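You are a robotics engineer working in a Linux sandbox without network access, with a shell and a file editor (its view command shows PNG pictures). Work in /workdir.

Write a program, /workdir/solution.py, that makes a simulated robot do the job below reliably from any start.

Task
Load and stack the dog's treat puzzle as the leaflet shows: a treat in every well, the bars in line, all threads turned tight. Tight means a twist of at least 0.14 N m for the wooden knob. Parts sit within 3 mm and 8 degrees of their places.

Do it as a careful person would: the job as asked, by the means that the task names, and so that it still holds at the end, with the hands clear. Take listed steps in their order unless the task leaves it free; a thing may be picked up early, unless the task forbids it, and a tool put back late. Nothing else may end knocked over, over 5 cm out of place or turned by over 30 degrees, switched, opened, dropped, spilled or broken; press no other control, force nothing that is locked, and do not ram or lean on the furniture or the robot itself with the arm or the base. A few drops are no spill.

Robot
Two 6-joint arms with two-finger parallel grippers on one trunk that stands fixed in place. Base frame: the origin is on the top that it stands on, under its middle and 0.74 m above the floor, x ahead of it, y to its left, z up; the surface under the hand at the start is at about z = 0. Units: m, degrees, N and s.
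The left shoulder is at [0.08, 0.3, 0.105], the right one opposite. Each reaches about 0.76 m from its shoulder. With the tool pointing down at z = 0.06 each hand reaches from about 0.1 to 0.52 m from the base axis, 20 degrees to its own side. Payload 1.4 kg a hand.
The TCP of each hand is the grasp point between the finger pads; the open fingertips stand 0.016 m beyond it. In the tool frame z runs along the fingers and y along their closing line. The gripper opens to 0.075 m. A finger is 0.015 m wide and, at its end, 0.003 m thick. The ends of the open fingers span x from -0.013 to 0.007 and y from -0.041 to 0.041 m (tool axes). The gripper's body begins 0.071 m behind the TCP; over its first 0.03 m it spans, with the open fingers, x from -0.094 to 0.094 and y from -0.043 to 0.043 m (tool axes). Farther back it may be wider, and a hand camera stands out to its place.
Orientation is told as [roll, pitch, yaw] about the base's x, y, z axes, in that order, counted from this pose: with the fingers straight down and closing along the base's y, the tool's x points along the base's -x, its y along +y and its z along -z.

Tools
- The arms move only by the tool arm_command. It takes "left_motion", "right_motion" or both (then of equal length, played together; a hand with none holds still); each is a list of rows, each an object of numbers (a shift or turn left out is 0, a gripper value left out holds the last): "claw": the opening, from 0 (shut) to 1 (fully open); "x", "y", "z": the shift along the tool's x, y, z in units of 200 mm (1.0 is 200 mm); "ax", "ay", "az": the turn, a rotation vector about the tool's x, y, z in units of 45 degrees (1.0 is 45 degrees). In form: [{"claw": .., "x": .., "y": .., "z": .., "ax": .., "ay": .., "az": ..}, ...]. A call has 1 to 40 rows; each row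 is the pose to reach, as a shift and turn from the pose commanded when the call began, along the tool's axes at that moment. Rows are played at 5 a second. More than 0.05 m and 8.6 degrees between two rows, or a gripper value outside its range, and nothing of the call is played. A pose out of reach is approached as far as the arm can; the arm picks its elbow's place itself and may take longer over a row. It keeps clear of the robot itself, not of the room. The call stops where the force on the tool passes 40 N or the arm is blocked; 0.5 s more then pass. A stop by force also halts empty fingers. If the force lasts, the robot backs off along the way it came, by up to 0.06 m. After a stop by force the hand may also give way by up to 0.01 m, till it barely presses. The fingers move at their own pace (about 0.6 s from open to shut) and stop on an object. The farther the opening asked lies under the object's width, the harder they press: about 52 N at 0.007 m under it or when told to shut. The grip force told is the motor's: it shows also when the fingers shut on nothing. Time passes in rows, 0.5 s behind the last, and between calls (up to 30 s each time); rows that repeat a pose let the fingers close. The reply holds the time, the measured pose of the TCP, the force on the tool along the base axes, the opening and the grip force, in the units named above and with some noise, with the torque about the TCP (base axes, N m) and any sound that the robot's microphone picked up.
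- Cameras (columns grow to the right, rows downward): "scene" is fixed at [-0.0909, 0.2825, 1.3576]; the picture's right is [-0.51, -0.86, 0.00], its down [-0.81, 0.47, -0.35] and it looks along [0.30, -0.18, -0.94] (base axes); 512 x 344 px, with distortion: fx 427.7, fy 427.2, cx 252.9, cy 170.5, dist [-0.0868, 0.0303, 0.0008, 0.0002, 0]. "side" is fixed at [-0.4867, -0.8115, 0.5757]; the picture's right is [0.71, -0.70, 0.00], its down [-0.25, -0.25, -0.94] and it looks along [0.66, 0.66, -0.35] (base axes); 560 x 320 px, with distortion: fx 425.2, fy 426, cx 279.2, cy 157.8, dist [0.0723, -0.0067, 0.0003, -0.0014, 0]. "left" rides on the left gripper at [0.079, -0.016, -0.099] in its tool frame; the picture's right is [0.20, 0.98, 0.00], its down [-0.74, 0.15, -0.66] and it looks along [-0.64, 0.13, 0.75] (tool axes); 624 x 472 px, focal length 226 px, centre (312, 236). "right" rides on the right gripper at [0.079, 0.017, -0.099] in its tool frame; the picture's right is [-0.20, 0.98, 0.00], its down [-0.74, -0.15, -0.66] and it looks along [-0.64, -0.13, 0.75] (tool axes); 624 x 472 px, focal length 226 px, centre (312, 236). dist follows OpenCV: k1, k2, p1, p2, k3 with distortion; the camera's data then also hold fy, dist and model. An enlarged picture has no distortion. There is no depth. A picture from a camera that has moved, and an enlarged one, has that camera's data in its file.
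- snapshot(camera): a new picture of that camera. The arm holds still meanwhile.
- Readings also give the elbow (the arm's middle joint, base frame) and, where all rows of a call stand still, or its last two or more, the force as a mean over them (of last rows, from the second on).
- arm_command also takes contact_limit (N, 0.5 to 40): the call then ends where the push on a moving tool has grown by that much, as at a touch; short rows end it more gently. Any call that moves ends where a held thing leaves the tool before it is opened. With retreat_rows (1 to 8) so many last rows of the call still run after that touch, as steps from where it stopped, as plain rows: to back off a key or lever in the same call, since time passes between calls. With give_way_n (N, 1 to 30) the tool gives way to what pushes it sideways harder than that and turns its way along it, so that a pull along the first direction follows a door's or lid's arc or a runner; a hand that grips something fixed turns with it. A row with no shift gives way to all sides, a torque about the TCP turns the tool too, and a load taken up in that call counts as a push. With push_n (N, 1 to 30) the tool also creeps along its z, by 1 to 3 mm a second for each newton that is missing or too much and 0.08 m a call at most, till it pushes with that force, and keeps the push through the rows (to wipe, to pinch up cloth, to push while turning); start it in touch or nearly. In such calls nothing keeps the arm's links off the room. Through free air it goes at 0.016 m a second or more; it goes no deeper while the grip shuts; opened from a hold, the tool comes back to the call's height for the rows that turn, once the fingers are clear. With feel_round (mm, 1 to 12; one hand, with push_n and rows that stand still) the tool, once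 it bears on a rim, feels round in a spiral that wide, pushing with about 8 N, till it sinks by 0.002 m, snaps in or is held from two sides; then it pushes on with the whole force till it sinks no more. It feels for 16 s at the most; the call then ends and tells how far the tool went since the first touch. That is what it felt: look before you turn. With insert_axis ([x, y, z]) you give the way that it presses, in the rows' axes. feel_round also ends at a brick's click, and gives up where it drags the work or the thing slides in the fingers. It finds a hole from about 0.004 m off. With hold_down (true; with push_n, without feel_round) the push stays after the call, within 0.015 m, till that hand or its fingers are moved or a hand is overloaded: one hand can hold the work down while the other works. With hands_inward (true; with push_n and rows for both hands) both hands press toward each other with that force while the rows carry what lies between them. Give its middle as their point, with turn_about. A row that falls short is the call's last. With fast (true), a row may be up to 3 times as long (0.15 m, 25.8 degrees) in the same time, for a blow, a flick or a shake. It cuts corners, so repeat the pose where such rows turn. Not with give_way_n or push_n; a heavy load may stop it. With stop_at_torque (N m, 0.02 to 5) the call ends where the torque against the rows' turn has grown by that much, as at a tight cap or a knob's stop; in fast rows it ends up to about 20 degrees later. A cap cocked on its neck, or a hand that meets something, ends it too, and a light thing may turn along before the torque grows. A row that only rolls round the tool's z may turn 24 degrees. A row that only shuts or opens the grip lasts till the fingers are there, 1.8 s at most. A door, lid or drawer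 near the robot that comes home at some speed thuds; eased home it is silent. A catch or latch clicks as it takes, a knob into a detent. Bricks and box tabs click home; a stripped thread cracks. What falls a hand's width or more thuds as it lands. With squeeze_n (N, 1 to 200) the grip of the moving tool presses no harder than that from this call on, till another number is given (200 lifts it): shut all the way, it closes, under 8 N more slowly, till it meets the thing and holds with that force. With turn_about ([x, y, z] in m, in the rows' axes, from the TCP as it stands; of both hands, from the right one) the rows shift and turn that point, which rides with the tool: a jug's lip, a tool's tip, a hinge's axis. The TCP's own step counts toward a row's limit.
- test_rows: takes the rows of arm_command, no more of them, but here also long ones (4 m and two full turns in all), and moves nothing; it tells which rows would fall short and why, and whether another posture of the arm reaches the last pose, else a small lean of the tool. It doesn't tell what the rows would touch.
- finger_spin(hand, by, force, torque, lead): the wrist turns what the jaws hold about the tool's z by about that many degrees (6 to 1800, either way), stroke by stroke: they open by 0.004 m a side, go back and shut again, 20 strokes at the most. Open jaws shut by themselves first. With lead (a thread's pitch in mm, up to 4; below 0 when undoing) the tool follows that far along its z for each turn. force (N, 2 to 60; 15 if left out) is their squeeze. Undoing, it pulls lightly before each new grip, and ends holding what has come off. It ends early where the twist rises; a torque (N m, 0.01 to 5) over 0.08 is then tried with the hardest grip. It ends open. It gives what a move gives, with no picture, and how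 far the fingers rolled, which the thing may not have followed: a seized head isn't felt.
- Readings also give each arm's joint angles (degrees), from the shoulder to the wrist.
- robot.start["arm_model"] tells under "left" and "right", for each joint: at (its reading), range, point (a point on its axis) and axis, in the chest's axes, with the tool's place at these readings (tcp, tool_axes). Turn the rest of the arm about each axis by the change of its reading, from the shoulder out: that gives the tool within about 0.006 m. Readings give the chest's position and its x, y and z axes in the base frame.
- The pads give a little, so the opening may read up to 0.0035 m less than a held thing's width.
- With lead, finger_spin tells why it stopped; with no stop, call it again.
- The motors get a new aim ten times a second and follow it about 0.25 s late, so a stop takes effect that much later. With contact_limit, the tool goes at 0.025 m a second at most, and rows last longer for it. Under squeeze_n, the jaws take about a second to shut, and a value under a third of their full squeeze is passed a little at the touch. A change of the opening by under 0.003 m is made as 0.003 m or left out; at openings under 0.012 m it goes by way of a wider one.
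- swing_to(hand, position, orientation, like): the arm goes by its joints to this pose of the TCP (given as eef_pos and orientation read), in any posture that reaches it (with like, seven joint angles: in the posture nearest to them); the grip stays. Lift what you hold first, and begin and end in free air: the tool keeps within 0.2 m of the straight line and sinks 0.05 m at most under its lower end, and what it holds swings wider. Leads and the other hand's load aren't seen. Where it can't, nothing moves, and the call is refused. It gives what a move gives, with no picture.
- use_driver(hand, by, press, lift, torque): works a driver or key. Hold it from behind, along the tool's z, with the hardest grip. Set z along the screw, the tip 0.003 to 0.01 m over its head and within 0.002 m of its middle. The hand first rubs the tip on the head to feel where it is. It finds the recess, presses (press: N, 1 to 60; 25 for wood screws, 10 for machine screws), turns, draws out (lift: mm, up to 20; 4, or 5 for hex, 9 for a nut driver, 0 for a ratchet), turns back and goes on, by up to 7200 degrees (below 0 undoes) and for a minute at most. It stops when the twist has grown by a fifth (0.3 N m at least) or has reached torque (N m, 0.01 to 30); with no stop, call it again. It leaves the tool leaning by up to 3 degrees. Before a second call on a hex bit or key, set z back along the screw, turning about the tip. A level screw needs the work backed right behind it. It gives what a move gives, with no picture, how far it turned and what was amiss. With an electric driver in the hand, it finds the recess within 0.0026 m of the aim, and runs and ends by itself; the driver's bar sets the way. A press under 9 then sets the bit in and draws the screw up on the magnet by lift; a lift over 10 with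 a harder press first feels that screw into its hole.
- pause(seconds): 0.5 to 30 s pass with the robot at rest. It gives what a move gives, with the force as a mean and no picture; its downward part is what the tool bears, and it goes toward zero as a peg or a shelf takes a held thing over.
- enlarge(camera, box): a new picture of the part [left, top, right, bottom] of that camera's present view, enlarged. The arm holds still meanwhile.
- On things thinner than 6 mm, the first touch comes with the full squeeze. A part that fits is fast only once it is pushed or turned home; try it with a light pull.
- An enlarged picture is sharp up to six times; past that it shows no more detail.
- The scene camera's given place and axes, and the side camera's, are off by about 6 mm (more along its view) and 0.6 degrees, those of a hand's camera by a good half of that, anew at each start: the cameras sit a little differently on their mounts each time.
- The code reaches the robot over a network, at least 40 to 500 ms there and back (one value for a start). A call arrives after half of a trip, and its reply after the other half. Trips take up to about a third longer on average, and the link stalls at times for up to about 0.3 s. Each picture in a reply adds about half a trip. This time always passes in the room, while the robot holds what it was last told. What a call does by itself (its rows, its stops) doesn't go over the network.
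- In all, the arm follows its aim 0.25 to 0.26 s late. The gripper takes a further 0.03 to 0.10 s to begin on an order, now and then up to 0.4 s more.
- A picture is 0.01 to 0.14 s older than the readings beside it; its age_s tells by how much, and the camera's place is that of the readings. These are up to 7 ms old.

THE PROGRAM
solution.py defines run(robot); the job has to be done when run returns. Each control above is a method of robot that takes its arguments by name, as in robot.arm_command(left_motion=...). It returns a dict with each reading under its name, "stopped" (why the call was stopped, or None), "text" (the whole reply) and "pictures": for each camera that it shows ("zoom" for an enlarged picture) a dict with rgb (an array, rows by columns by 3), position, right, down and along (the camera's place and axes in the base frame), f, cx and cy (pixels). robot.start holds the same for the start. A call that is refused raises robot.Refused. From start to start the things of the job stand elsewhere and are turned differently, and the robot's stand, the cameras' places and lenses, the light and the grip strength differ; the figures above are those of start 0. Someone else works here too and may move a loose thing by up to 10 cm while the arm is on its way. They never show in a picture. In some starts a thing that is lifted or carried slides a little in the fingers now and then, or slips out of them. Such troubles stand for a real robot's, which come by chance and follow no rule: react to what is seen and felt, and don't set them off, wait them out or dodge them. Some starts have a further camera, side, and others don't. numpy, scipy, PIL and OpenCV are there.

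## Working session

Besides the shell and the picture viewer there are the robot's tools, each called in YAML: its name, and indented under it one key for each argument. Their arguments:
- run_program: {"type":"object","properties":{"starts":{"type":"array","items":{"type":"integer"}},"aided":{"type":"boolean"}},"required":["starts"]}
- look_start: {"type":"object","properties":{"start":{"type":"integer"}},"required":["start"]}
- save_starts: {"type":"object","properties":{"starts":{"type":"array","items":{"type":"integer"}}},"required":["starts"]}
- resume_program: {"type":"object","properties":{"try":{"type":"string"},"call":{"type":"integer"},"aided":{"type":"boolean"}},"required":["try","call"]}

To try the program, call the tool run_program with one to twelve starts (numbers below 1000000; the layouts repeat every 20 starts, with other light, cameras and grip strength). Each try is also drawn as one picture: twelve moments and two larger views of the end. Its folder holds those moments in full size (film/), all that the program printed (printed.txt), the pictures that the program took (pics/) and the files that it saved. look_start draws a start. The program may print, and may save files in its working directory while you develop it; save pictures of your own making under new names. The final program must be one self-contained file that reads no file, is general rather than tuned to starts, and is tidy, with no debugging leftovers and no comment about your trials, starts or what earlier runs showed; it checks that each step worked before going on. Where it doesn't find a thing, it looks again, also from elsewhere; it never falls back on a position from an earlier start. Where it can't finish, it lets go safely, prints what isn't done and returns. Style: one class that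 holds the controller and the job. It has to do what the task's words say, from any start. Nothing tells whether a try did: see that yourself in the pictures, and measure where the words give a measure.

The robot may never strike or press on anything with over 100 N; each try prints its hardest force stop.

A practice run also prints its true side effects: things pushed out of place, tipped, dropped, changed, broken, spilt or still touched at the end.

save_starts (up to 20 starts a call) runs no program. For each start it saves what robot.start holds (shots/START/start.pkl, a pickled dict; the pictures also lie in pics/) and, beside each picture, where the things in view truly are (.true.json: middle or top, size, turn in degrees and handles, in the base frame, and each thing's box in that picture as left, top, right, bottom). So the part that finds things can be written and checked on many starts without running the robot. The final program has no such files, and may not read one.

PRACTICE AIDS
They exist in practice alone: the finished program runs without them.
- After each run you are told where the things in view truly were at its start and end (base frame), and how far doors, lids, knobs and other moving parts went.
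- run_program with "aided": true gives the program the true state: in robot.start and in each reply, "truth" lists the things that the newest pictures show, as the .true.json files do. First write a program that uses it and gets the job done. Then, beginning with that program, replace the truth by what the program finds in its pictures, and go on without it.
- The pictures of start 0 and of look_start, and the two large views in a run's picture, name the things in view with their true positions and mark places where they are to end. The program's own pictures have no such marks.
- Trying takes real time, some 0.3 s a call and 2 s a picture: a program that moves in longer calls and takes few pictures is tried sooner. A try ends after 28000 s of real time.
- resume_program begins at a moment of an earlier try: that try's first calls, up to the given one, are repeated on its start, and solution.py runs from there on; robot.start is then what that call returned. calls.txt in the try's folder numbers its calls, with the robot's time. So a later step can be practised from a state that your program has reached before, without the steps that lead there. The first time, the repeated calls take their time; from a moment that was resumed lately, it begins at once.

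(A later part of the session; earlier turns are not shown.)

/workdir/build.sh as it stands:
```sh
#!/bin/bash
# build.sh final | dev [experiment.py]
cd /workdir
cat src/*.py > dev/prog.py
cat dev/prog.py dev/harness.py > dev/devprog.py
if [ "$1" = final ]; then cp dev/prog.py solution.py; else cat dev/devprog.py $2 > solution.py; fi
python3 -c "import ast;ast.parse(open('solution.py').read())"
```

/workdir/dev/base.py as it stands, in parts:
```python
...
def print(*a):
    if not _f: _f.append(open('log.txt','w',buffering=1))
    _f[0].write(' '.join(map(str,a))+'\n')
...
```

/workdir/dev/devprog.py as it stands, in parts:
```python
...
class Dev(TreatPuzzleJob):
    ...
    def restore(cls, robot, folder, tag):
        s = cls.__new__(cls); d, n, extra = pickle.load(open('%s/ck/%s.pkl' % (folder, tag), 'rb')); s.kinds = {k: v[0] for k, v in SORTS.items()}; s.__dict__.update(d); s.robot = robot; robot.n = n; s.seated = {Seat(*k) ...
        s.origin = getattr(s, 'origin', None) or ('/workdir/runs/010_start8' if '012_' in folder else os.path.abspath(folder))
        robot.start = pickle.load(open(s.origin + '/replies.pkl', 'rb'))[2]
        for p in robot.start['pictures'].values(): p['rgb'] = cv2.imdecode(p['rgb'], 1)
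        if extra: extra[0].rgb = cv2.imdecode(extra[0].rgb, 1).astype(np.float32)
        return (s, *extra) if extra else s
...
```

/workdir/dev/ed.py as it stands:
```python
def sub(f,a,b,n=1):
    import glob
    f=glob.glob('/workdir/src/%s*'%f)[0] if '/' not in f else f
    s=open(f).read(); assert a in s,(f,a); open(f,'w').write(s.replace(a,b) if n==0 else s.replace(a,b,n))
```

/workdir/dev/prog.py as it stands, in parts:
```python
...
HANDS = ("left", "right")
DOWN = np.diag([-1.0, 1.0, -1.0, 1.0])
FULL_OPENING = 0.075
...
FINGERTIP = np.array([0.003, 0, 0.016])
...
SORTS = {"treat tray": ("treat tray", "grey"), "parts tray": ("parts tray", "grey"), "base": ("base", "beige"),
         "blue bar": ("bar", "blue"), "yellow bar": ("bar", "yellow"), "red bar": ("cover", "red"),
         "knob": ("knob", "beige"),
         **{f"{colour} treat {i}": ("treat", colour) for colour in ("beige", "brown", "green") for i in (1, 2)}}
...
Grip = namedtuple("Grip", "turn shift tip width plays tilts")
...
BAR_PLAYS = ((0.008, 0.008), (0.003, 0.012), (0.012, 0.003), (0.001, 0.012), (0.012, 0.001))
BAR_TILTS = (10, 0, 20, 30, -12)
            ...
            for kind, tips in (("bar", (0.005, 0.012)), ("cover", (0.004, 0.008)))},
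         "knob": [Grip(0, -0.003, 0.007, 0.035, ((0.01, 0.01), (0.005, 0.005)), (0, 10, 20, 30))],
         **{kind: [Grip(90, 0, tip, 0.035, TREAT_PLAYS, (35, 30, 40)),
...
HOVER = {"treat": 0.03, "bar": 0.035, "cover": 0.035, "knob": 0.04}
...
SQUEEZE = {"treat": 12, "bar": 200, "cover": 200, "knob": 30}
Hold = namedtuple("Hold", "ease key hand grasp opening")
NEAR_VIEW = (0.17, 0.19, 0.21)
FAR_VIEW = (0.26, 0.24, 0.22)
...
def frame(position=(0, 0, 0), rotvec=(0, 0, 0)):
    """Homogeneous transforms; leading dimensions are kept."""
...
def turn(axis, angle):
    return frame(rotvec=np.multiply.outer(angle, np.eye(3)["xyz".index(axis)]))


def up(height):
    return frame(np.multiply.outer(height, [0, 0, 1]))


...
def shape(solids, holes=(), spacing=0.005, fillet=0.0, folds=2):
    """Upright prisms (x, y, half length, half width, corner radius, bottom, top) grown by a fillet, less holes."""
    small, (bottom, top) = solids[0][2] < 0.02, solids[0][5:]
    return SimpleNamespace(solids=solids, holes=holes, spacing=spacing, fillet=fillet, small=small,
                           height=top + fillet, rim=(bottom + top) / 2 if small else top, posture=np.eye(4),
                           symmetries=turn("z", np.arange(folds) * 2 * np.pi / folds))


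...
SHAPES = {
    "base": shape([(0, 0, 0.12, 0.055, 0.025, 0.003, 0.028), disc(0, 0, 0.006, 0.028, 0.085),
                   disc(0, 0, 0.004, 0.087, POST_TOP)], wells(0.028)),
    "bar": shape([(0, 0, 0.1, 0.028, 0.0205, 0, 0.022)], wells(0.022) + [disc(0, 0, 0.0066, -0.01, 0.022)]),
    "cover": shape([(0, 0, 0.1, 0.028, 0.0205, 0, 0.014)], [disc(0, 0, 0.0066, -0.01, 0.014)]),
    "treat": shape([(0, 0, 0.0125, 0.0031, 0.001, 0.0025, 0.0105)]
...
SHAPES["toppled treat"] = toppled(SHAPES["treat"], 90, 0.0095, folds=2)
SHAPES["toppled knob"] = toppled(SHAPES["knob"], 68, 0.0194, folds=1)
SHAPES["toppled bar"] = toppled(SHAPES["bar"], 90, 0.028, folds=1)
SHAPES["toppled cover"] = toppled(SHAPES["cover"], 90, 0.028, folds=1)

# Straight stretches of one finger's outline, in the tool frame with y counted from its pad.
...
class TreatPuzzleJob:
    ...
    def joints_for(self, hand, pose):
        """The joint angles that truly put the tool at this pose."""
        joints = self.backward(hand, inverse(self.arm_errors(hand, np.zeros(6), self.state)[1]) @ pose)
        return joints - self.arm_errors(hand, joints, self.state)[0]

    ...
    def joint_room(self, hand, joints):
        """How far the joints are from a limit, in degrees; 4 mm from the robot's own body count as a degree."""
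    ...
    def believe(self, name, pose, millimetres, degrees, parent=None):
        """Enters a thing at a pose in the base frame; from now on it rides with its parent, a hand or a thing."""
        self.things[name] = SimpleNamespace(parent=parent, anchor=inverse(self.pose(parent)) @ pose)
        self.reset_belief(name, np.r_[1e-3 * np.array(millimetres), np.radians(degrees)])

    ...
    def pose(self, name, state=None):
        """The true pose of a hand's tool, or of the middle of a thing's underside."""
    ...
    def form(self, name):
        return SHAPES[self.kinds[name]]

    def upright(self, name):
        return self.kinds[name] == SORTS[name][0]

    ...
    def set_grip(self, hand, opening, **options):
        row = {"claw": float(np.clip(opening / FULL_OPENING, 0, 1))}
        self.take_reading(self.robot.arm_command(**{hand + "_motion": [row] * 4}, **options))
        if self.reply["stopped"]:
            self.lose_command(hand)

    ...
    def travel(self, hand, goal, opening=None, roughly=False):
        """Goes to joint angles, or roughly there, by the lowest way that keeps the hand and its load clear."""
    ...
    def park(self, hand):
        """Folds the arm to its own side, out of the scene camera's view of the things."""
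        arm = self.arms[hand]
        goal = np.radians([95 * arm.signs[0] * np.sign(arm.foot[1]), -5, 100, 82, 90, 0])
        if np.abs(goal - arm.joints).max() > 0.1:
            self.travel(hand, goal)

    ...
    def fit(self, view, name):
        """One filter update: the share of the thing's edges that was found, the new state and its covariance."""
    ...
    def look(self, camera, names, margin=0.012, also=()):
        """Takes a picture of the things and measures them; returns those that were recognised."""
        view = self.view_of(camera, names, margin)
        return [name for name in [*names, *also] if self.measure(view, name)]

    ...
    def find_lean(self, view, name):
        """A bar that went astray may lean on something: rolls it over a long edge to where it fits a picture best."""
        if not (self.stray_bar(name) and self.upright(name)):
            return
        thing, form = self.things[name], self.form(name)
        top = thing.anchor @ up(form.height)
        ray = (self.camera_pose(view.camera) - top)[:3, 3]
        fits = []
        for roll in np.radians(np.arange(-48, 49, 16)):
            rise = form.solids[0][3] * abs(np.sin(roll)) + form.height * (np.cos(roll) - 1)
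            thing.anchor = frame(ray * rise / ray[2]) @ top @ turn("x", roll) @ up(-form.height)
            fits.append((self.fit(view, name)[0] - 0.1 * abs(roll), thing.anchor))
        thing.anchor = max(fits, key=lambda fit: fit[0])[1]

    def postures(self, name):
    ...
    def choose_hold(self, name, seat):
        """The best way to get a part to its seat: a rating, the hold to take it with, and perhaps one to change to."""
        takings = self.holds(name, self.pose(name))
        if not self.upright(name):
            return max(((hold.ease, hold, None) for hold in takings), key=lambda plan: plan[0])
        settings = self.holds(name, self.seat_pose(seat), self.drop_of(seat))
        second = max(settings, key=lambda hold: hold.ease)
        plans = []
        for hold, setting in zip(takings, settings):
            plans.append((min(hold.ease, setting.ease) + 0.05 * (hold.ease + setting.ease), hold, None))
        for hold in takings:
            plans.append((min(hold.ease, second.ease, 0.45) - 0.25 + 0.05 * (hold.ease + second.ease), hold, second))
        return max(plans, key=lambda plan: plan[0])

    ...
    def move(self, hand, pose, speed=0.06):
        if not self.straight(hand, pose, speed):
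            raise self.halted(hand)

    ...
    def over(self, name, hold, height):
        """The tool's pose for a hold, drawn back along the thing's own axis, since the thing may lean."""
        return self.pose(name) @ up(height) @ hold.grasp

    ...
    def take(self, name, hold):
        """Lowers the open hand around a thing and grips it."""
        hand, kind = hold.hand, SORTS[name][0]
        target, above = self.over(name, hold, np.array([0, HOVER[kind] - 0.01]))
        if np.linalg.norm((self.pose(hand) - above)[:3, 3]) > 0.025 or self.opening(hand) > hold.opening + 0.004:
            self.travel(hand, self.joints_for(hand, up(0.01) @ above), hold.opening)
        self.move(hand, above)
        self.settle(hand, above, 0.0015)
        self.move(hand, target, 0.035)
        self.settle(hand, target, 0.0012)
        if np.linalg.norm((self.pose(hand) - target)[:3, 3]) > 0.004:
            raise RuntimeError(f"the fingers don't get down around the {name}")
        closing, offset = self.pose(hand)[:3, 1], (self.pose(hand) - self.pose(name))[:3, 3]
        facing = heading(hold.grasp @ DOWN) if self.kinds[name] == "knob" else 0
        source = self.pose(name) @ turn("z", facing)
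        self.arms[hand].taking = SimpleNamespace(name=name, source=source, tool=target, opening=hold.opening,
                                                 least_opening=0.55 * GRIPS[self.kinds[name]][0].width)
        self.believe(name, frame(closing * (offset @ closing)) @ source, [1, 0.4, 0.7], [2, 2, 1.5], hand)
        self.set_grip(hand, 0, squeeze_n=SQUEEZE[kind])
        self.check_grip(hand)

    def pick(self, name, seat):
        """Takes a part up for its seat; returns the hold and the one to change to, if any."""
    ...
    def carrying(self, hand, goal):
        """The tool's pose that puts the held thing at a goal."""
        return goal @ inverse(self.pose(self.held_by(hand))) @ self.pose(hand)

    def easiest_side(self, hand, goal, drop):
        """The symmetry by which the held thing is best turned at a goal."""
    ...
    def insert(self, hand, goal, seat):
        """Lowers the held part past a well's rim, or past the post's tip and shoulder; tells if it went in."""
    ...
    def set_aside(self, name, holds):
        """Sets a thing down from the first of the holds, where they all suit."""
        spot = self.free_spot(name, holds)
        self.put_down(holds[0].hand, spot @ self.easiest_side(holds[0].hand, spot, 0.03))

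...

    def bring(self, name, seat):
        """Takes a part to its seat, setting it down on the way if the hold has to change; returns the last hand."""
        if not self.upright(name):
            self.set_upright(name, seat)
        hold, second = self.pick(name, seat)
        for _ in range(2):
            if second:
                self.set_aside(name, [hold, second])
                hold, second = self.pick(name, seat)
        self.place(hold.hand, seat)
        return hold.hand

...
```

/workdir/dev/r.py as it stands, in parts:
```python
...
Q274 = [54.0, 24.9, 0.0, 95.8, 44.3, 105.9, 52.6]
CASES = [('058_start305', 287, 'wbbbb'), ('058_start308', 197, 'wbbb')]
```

resume_program:
  try: "058_start308"
  call: 197
  aided: true

```text
start 308: the program ran to its end; ended at 522 s after 43 calls; force stops 0; side effects: none; picture: runs/061_start308/film.png
truly, at the start (base frame, m): treat puzzle base middle [0.227, 0.084, 0.049], turned -1.0 degrees; beige dog treat middle [0.343, -0.171, 0.011], turned -122.0 degrees; beige dog treat middle [0.305, -0.343, 0.007], turned 146.0 degrees; blue treat bar middle [0.28, 0.33, 0.015], turned -90.0 degrees; brown dog treat middle [0.3, -0.241, 0.011], turned 88.0 degrees; brown dog treat middle [0.245, -0.248, 0.011], turned 16.0 degrees; yellow treat bar middle [0.365, 0.33, 0.015], turned -90.0 degrees; green dog treat middle [0.248, -0.179, 0.011], turned -95.0 degrees; green dog treat middle [0.194, -0.245, 0.011], turned -60.0 degrees; red cover bar middle [0.195, 0.33, 0.011], turned -90.0 degrees; wooden knob middle [0.352, -0.225, 0.02], turned 90.0 degrees; puzzle parts tray middle [0.28, 0.33, 0.007], turned -90.0 degrees; dog treat tray middle [0.27, -0.225, 0.007], turned -90.0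 degrees; leaflet middle [0.541, 0.034, 0.133], turned -90.0 degrees
truly, at the end (base frame, m): treat puzzle base middle [0.227, 0.084, 0.049], turned -1.0 degrees; beige dog treat middle [0.295, 0.083, 0.018], turned 179.0 degrees; beige dog treat middle [0.16, 0.086, 0.018], turned 179.0 degrees; blue treat bar middle [0.226, 0.084, 0.039], turned 179.0 degrees; brown dog treat middle [0.294, 0.082, 0.04], turned -1.0 degrees; brown dog treat middle [0.158, 0.086, 0.04], turned 179.0 degrees; yellow treat bar middle [0.226, 0.085, 0.061], turned 179.0 degrees; green dog treat middle [0.248, -0.179, 0.011], turned -95.0 degrees; green dog treat middle [0.194, -0.245, 0.011], turned -60.0 degrees; red cover bar middle [0.195, 0.334, 0.011], turned -90.0 degrees; wooden knob middle [0.352, -0.225, 0.02], turned 90.0 degrees; puzzle parts tray middle [0.281, 0.336, 0.007], turned -90.0 degrees; dog treat tray middle [0.27, -0.225, 0.007], turned -90.0 degrees
TEST of one seat only: 058_start308 yellow bar
The puzzle is loaded, in line and tight.
```

```bash
cd /workdir && sed -n 2,11p runs/060_start305/log.txt | sed 's/  */ /g' | cut -c1-130; grep -m2 "enter green" runs/060_start305/log.txt | cut -c1-140; cp -r src dev/src_061; cat > dev/u7.py <<'EOF'
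from u1 import *
j=Dev.restore(SimpleNamespace(),'runs/058_start300','end')
def grasp(shift,tip,tilt,tn=0): return turn('z',np.radians(tn))@frame([shift,0,tip])@turn('y',-np.radians(tilt))@DOWN@frame(-FINGERTIP)
FLIP=up(.022)@turn('x',np.pi)
for tn in (0,180):
  res=[]
  for x in (.25,.3,.35):
    for z in (.22,.26,.3):
      for a in range(0,360,15):
        P=frame([x,0,z])@turn('x',np.pi/2)@turn('z',np.radians(a))   # top faces the right arm
        B=P@grasp(0,.005,10); A=P@FLIP@grasp(-.035,.005,10,tn)
        r=min(j.joint_room('right',j.joints_for('right',B@up(np.array([0,-.04])))).min(),j.joint_room('left',j.joints_for('left',A@up(np.array([0,-.04])))).min())
        res.append((r,x,z,a,np.degrees(j.joints_for('right',B)),np.degrees(j.joints_for('left',A))))
  res.sort(key=lambda r:-r[0])
  for r in res[:3]: print(tn,'%.1f'%r[0],*r[1:])
EOF
python3 dev/u7.py
```

```text
> let_go @ 287 t 656.1
 grip 288 l 0 -> 0.0152 6.4
 mv 289 l 11 [316.2 -13.4 50.3] err [-0.9 0.1 -1.1] [-0.1 0.2 0. ] F [0.7, -1.2, 2.7] op 0.0152
 mv 290 l 5 [316.3 -13.7 22.6] err [ 0.5 -0.4 -0.8] [-0.1 0. 0.1] F [0.1, -0.6, 1.0] op 0.0152
 grip 291 l 0.0337 -> 0.034 0.0
 mv 292 l 5 T [316.3 -13.7 12.6] err [ 1.3 -1.2 7.8] [-0.4 -0.3 0.1] F [0.6, -1.7, 5.8] op 0.034
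 mv 293 l 5 [316.3 -13.7 50.6] err [-0.6 0.6 0.1] [ 0. -0.1 -0.4] F [-0.3, -0.2, -1.5] op 0.034
> survey @ 293 t 674.8
 mv 294 l 27 [ 55.4 506.3 159.6] err [-0.2 0.1 -0.2] [-0.1 0.1 -0.1] F [1.8, 2.6, 2.0] op 0.034
 see 295 s treat tray 146 q=0.99 [ 318.1 -159.1 -0.2] [ 0. 175.] moved [ 0. 0.2 -0.1] 
  enter green treat 2 treat scene 0.96 False
  enter green treat 2 treat scene 0.91 False
0 24.4 0.3 0.26 0 [ 22.5  -9.4 138.  -37.8  33.8  89.7] [ 30.8 -16.1 143.  -38.8  40.4  93.6]
0 24.3 0.3 0.3 0 [ 22.5 -12.7 131.  -27.4  33.8  89.7] [ 30.6 -19.4 135.6 -28.1  40.3  93.6]
0 24.2 0.3 0.26 15 [ 22.5  -9.1 138.4 -43.2  33.6  79. ] [ 30.7 -14.7 144.6 -45.8  40.1  81.9]
180 11.3 0.25 0.22 345 [ 27.4 -15.6 152.5 -41.7  38.4 101.1] [ 32.1  -9.4 152.9 -63.1  22.3 -64.5]
180 11.2 0.25 0.26 345 [ 27.3 -21.2 145.8 -29.4  38.3 101.1] [ 32.  -16.3 146.9 -50.3  22.2 -64.5]
180 11.1 0.25 0.3 345 [ 27.2 -24.1 138.  -18.7  38.2 101.1] [ 31.8 -20.4 139.8 -39.1  22.1 -64.4]
```

```bash
cd /workdir && python3 - <<'EOF'
import sys; sys.path.insert(0,'dev')
from ed import sub
sub('00','''folds=1)

# Straight''','''folds=1)
SHAPES["flipped bar"] = shape(SHAPES["bar"].solids, SHAPES["bar"].holes[-1:])

# Straight''')
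sub('00','''         "knob": [Grip(''','''         "flipped bar": [Grip(0, shift, tip, 0.056, BAR_PLAYS, BAR_TILTS)
                         for tip in (0.005, 0.01) for shift in (0.04, -0.04, 0.06, -0.06)],
         "knob": [Grip(''')
sub('00','''NEAR_VIEW =''','''HANDOVER = (0.28, 0, 0.26)
NEAR_VIEW =''')
sub('40','''        """A bar that went astray may lean on something: rolls it over a long edge to where it fits a picture best."""''',
'''        """Rolls a stray bar to the lean that fits a picture best; one that then shows no wells is upside down."""''')
sub('40','''        thing.anchor = max(fits, key=lambda fit: fit[0])[1]
''','''        share, thing.anchor = max(fits, key=lambda fit: fit[0])
        if share < 0.65 and self.kinds[name] == "bar":
            self.kinds[name] = "flipped bar"
            if self.fit(view, name)[0] < max(share + 0.2, 0.7):
                self.kinds[name] = "bar"
''')
sub('60','''        hand, kind = hold.hand, SORTS[name][0]
        target, above = self.over(name, hold, np.array([0, HOVER[kind] - 0.01]))
''','''        hand = hold.hand
        target, above = self.over(name, hold, np.array([0, HOVER[SORTS[name][0]] - 0.01]))
''')
sub('60','''        closing, offset =''','''        self.close_on(name, hold)

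    def close_on(self, name, hold):
        """Shuts the fingers, which centre the thing between them, and notes where it came from."""
        hand = hold.hand
        closing, offset =''')
sub('60','tool=target,','tool=self.pose(hand),')
sub('60','squeeze_n=SQUEEZE[kind])','squeeze_n=SQUEEZE[SORTS[name][0]])')
sub('60','''    def bring(self, name, seat):''','''    def turn_over(self, name, seat):
        """Passes an upside-down bar to the other hand, which takes it from the side of its wells and sets it down."""
        giver = self.pick(name, seat)[0].hand
        taker = HANDS[giver == "left"]
        meeting = frame(HANDOVER) @ turn("x", -np.pi / 2 if giver == "left" else np.pi / 2)
        meeting = meeting @ self.easiest_side(giver, meeting, 0)
        self.travel(giver, self.joints_for(giver, self.carrying(giver, meeting)))
        self.kinds[name] = "bar"
        self.believe(name, self.pose(name) @ up(self.form(name).height) @ turn("x", np.pi), [3, 3, 3], [2, 4, 2], giver)
        holds = [hold for hold in self.holds(name, self.pose(name), HOVER["bar"]) if hold.hand == taker]
        hold = max(holds, key=lambda hold: hold.ease)
        self.travel(taker, self.joints_for(taker, self.over(name, hold, 0.06)), FULL_OPENING)
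        if not self.look(taker, [name], 0.02):
            raise RuntimeError(f"the {taker} hand doesn't see the {name} that is held out to it")
        self.move(taker, self.over(name, hold, 0), 0.035)
        self.close_on(name, hold)
        self.arms[taker].taking = self.arms[giver].taking
        self.set_grip(giver, FULL_OPENING)
        self.move(giver, self.pose(giver) @ up(-0.06))
        self.park(giver)
        self.set_aside(name, [hold])

    def bring(self, name, seat):''')
sub('60','''        if not self.upright(name):
            self.set_upright''','''        if self.kinds[name] == "flipped bar":
            self.turn_over(name, seat)
        elif not self.upright(name):
            self.set_upright''')
C=[]
for st in (303,312,316,300,304):
    L=open('runs/058_start%d/log.txt'%st).read().splitlines(); k=0; last=None
    for l in L:
        if 'checkpoint w' in l: last=(int(l.split()[-1]),'w'+'b'*k); k+=1
        if "yellow bar isn't where" in l: break
    C.append(('058_start%d'%st,*last))
s=open('dev/r.py').read(); s=s[:s.index('CASES = [')]+'CASES = %r\n'%C; open('dev/r.py','w').write(s); print(C)
EOF
./build.sh dev dev/r.py
```

```text
[('058_start303', 239, 'wbbb'), ('058_start312', 158, 'wbb'), ('058_start316', 174, 'wbb'), ('058_start300', 284, 'wbbbb'), ('058_start304', 203, 'wbbbb')]
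```

resume_program:
  try: "058_start312"
  call: 158
  aided: true

```text
start 312: the program ran to its end; ended at 443 s after 49 calls; force stops 0; side effects: none; picture: runs/062_start312/film.png
truly, at the start (base frame, m): treat puzzle base middle [0.299, -0.03, 0.049], turned 29.0 degrees; beige dog treat middle [0.406, -0.252, 0.011], turned -71.0 degrees; beige dog treat middle [0.305, -0.373, 0.011], turned -4.0 degrees; blue treat bar middle [0.38, 0.23, 0.015], turned -90.0 degrees; brown dog treat middle [0.318, -0.321, 0.011], turned 31.0 degrees; brown dog treat middle [0.297, -0.264, 0.011], turned -168.0 degrees; yellow treat bar middle [0.465, 0.23, 0.015], turned -90.0 degrees; green dog treat middle [0.337, -0.441, 0.007], turned 33.0 degrees; green dog treat middle [0.391, -0.38, 0.011], turned -178.0 degrees; red cover bar middle [0.295, 0.23, 0.011], turned -90.0 degrees; wooden knob middle [0.464, -0.3, 0.02], turned 96.0 degrees; dog treat tray middle [0.382, -0.309, 0.007], turned -84.0 degrees; puzzle parts tray middle [0.38, 0.23, 0.007], turned -90.0 degrees; leaflet middle [0.639, -0.051, 0.133], turned -91.0 degrees
truly, at the end (base frame, m): treat puzzle base middle [0.299, -0.03, 0.049], turned 29.0 degrees; beige dog treat middle [0.239, -0.062, 0.018], turned 30.0 degrees; beige dog treat middle [0.36, 0.002, 0.018], turned 29.0 degrees; blue treat bar middle [0.298, -0.03, 0.039], turned -151.0 degrees; brown dog treat middle [0.239, -0.062, 0.04], turned 29.0 degrees; brown dog treat middle [0.359, 0.003, 0.04], turned -151.0 degrees; yellow treat bar middle [0.3, -0.03, 0.061], turned 28.0 degrees; green dog treat middle [0.337, -0.441, 0.007], turned 33.0 degrees; green dog treat middle [0.391, -0.38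, 0.011], turned -178.0 degrees; red cover bar middle [0.295, 0.23, 0.011], turned -90.0 degrees; wooden knob middle [0.464, -0.3, 0.02], turned 96.0 degrees; dog treat tray middle [0.382, -0.309, 0.007], turned -84.0 degrees
TEST of one seat only: 058_start312 yellow bar
The puzzle is loaded, in line and tight.
```

```bash
cd /workdir && sed -n '/> approach/,$p' runs/062_start312/log.txt | sed 's/  */ /g; s/\[ /[/g' | cut -c1-150 | head -34
```

```text
> approach yellow bar @ 166 t 323.3
 mv 167 r 28 [194.5 58.9 63.3] err [0.3 -1.9 -0.6] [0.1 -0.1 0.2] F [0.0, 0.5, 1.6] op 0.0708
 see 168 r yellow bar 122 q=0.96 [234.2 78.3 7.7] [13. -174.2] moved [-0.6 1.9 3. ] vs truth [-2.8 4.8 0.4] yaw -0.2 tilt 168
> take yellow bar @ 168 t 338.4
 mv 169 r 3 [194.7 62.8 56.9] err [0.4 0.3 0.4] [-0.1 -0.1 0.3] F [-1.0, -3.4, -1.6] op 0.0708
 mv 170 r 6 [194.7 68.5 32.6] err [0.1 -1.5 -0.3] [0.1 -0.2 0.2] F [0.8, -0.2, 1.9] op 0.0708
 mv 171 r 1 [194.7 68.4 32.7] err [0.1 0.5 -0.2] [0.1 0. 0. ] F [0.8, 0.5, 1.0] op 0.0708
 grip 172 r 0 -> 0.0555 59.5
 mv 173 r 5 [194.5 69. 57.6] err [-0.8 -1.4 -3.7] [-1.2 0.6 -0. ] F [-0.4, -1.8, -3.7] op 0.0555
 mv 174 r 18 [240.3 -26.2 259.7] err [1.5 -0.6 -3.1] [-0.7 1.2 -0.1] F [2.0, 1.2, 0.7] op 0.0555
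 mv 176 l 46 [281.4 58.7 255.2] err [1.9 -0. 3. ] [-0.2 -0.7 0.1] F [2.8, 0.2, 0.5] op 0.075
 see 177 l yellow bar 180 q=0.96 [282.7 -23.6 254.5] [91.6 179.8] moved [1.3 -1. -1.7] vs truth [-1.3 3.4 1.2] yaw -0.2 tilt 92
 mv 178 l 11 [282.6 -2.3 253.8] err [0.7 -1.4 -1.5] [0.3 0.1 -0.1] F [-1.3, 1.9, -0.4] op 0.075
 grip 179 l 0 -> 0.0558 59.6
 grip 180 r 0.075 -> 0.075 0.1
 mv 181 r 7 [231.2 -86.1 259.4] err [0.3 0.9 2.7] [0.3 -0.7 0.1] F [0.9, 1.6, 1.2] op 0.075
 mv 182 r 27 [31.3 -535.3 164.8] err [0.5 0.6 0.9] [-0.5 0.1 0. ] F [1.6, 2.5, -1.4] op 0.075
> free_spot yellow bar @ 182 t 376.9
> put_down left @ 182 t 376.9
 mv 183 l 29 [160.2 110.6 44.9] err [-1.5 0.4 -1.1] [0.2 0.3 0.3] F [0.3, -0.1, 0.7] op 0.0558
 mv 184 l 1 [160.2 110.6 43.8] err [-0.1 -0.3 -0.2] [-0.1 0.1 0.1] F [0.2, -1.6, -0.3] op 0.0558
 mv 185 l 9 T [160.2 110.6 17.4] err [-0.4 -0.6 2.5] [-0.2 -0.1 0.1] F [0.0, 0.0, 2.4] op 0.0558
 grip 186 l 0.0718 -> 0.0717 0.1
 mv 187 l 5 [159.6 110.7 49.4] err [-0. -0.4 -0.2] [0.2 0. -0.3] F [-0.4, -0.8, -2.0] op 0.0717
> pick yellow bar @ 187 t 390.9
 plan yellow bar 1.09 right ease 1.00 turn 0/0 tilt 10 op 0.072 0.8s
 plan yellow bar 1.09 right ease 1.00 turn 0/0 tilt 10 op 0.072 0.8s
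> approach yellow bar @ 187 t 390.9
 mv 188 l 35 [54.3 505.1 161.4] err [-0.3 2.2 -0.6] [-0.2 0.1 0.2] F [1.3, -0.2, -0.7] op 0.0717
 mv 189 r 35 [159.7 109.5 56.3] err [-0. 0.8 3.8] [0.5 -0.2 0.5] F [0.7, 5.2, 1.1] op 0.072
 see 190 r yellow bar 188 q=0.95 [159.5 109.7 0. ] [0.2 -99.6] moved [-0.4 1.1 0.5] vs truth [-2.5 2.6 0. ] yaw 0.4 tilt 0
> take yellow bar @ 190 t 408.2
 mv 191 r 4 [159.5 109.7 46.4] err [-0.1 -0.6 -0.5] [-0.3 0. -0. ] F [-0.3, 0.4, 1.9] op 0.072
 mv 192 r 6 [159.5 109.8 21.4] err [0.2 0.5 0.6] [-0.1 -0. -0.1] F [0.9, 0.2, 0.5] op 0.072
```

```bash
cd /workdir && cat build.sh && ls src dev && cat dev/r.py && wc -l src/*.py
```

```text
#!/bin/bash
# build.sh final | dev [experiment.py]
cd /workdir
cat src/*.py > dev/prog.py
cat dev/prog.py dev/harness.py > dev/devprog.py
if [ "$1" = final ]; then cp dev/prog.py solution.py; else cat dev/devprog.py $2 > solution.py; fi
python3 -c "import ast;ast.parse(open('solution.py').read())"
dev:
a2.py
a3.py
a4.py
a5.py
acc.py
b1.py
b2.py
b3.py
base.py
c1.py
cal.pkl
cands0.pkl
cands1.pkl
cr.py
d1.py
d2.py
d3.py
d4.py
d5.py
d6.py
devprog.py
drag.py
drop.py
drop2.py
drop3.py
e.py
e1.py
e2.py
e3.py
e4.py
e5.py
e6.py
e7.py
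ed.py
exp.py
final_027.py
final_031.py
final_036.py
final_041.py
fr.py
harness.py
kin.py
m1.py
m10.py
m11.py
m2.py
m3.py
m4.py
m5.py
m6.py
m7.py
m8.py
m9.py
meas.py
oldprog.py
p1.py
prog.py
q1.py
r.py
src_025
src_027
src_031
src_036
src_041
src_051
src_057
src_061
src_v1
t1.py
t2.py
t3.py
t4.py
t5.py
t6.py
u1.py
u2.py
u3.py
u4.py
u5.py
u6.py
u7.py

src:
00_head.py
10_core.py
20_motion.py
30_vision.py
40_survey.py
50_plan.py
60_actions.py
70_job.py
99_run.py

class Dropper(Dev):
    def place(s, hand, seat):
        done = s.__dict__.setdefault('dropped', set()); n = s.held_by(hand)
        s.arm_drop = False; done.add(n)
        super().place(hand, seat)
    def follow(s, hand, path, *a, **k):
        if getattr(s, 'arm_drop', False):
            s.arm_drop = False
            share = np.random.default_rng(int(s.reply['time_s'] * 100)).uniform(0.75, 1.1)
            super().follow(hand, path[:max(2, int(share * len(path)))])
            LOG('= DROP', s.held_by(hand), '%.2f' % share, PS(s.pose(s.held_by(hand))), '@', s.robot.n)
            s.set_grip(hand, 0.075); s.set_grip(hand, 0)
            raise RuntimeError('drop')
        return super().follow(hand, path, *a, **k)
    def finish(s):
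        s.tight = True
    def fill(s, seat):
        if seat != s.only: s.seated[seat] = 'knob'
        else: super().fill(seat)
def run(robot):
    j = Dropper(Tap(robot))
    try: j.run()
    except Exception: LOG(traceback.format_exc()); print('EXC', traceback.format_exc()[-300:])
    j.checkpoint('end')
    j.robot.snapshot(camera='scene')

def run(robot):
    C = []
    for folder, call, tag in CASES:
        t = [float(l.split()[1]) for l in open('/workdir/runs/%s/calls.txt' % folder) if l.split()[0] == str(call)][0]
        C.append((abs(t - robot.start['time_s']), folder, tag))
    _, folder, tag = min(C)
    j = Dropper.restore(Tap(robot), '/workdir/runs/' + folder, tag)
    for h, a in j.arms.items():
        if not hasattr(a, 'taking'):
            a.taking = SimpleNamespace(name=j.held_by(h) or 'x', source=a.source, tool=None, opening=0.0337, least_opening=getattr(a, 'least_opening', .03))
            if (folder, h) == ('058_start305', 'left'): a.taking.__dict__.update(name='green treat 2', tool=j.tool_at(h, np.radians(Q274)[JOINTS]))
    Dropper.only = [seat for seat in SEATS if seat not in j.seated][0]; print('TEST of one seat only:', folder, j.only.part)
    try: j.run()
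    except Exception: print('EXC', traceback.format_exc()[-400:])
    j.robot.snapshot(camera='scene')
MOST_SETBACKS = 3
Q274 = [54.0, 24.9, 0.0, 95.8, 44.3, 105.9, 52.6]
CASES = [('058_start303', 239, 'wbbb'), ('058_start312', 158, 'wbb'), ('058_start316', 174, 'wbb'), ('058_start300', 284, 'wbbbb'), ('058_start304', 203, 'wbbbb')]
  278 src/00_head.py
  204 src/10_core.py
  153 src/20_motion.py
  174 src/30_vision.py
  237 src/40_survey.py
  121 src/50_plan.py
  383 src/60_actions.py
   90 src/70_job.py
    4 src/99_run.py
 1644 total
```

resume_program:
  try: "058_start303"
  call: 239
  aided: true

```text
start 303: the program ran to its end; ended at 588 s after 51 calls; force stops 0; side effects: none; picture: runs/063_start303/film.png
truly, at the start (base frame, m): treat puzzle base middle [0.313, 0.054, 0.049], turned 167.0 degrees; beige dog treat middle [0.411, -0.101, 0.011], turned 75.0 degrees; beige dog treat middle [0.344, -0.214, 0.011], turned -138.0 degrees; blue treat bar middle [0.38, 0.38, 0.015], turned -90.0 degrees; brown dog treat middle [0.296, -0.125, 0.011], turned -86.0 degrees; brown dog treat middle [0.289, -0.293, 0.007], turned 172.0 degrees; yellow treat bar middle [0.465, 0.38, 0.015], turned -90.0 degrees; green dog treat middle [0.348, -0.129, 0.011], turned -95.0 degrees; green dog treat middle [0.444, -0.26, 0.011], turned -176.0 degrees; red cover bar middle [0.295, 0.38, 0.011], turned -90.0 degrees; wooden knob middle [0.452, -0.175, 0.02], turned 90.0 degrees; puzzle parts tray middle [0.38, 0.38, 0.007], turned -90.0 degrees; dog treat tray middle [0.37, -0.175, 0.007], turned -90.0 degrees; leaflet middle [0.636, 0.026, 0.133], turned -91.0 degrees
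truly, at the end (base frame, m): treat puzzle base middle [0.313, 0.054, 0.049], turned 167.0 degrees; beige dog treat middle [0.38, 0.039, 0.018], turned -13.0 degrees; beige dog treat middle [0.248, 0.067, 0.018], turned 170.0 degrees; blue treat bar middle [0.314, 0.054, 0.039], turned 167.0 degrees; brown dog treat middle [0.248, 0.068, 0.04], turned 170.0 degrees; yellow treat bar middle [0.313, 0.054, 0.061], turned -12.0 degrees; green dog treat middle [0.348, -0.129, 0.011], turned -95.0 degrees; green dog treat middle [0.444, -0.26, 0.011], turned -176.0 degrees; red cover bar middle [0.295, 0.38, 0.011], turned -90.0 degrees; wooden knob middle [0.452, -0.175, 0.02], turned 90.0 degrees; puzzle parts tray middle [0.38, 0.38, 0.007], turned -90.0 degrees
TEST of one seat only: 058_start303 yellow bar
The puzzle is loaded, in line and tight.
```

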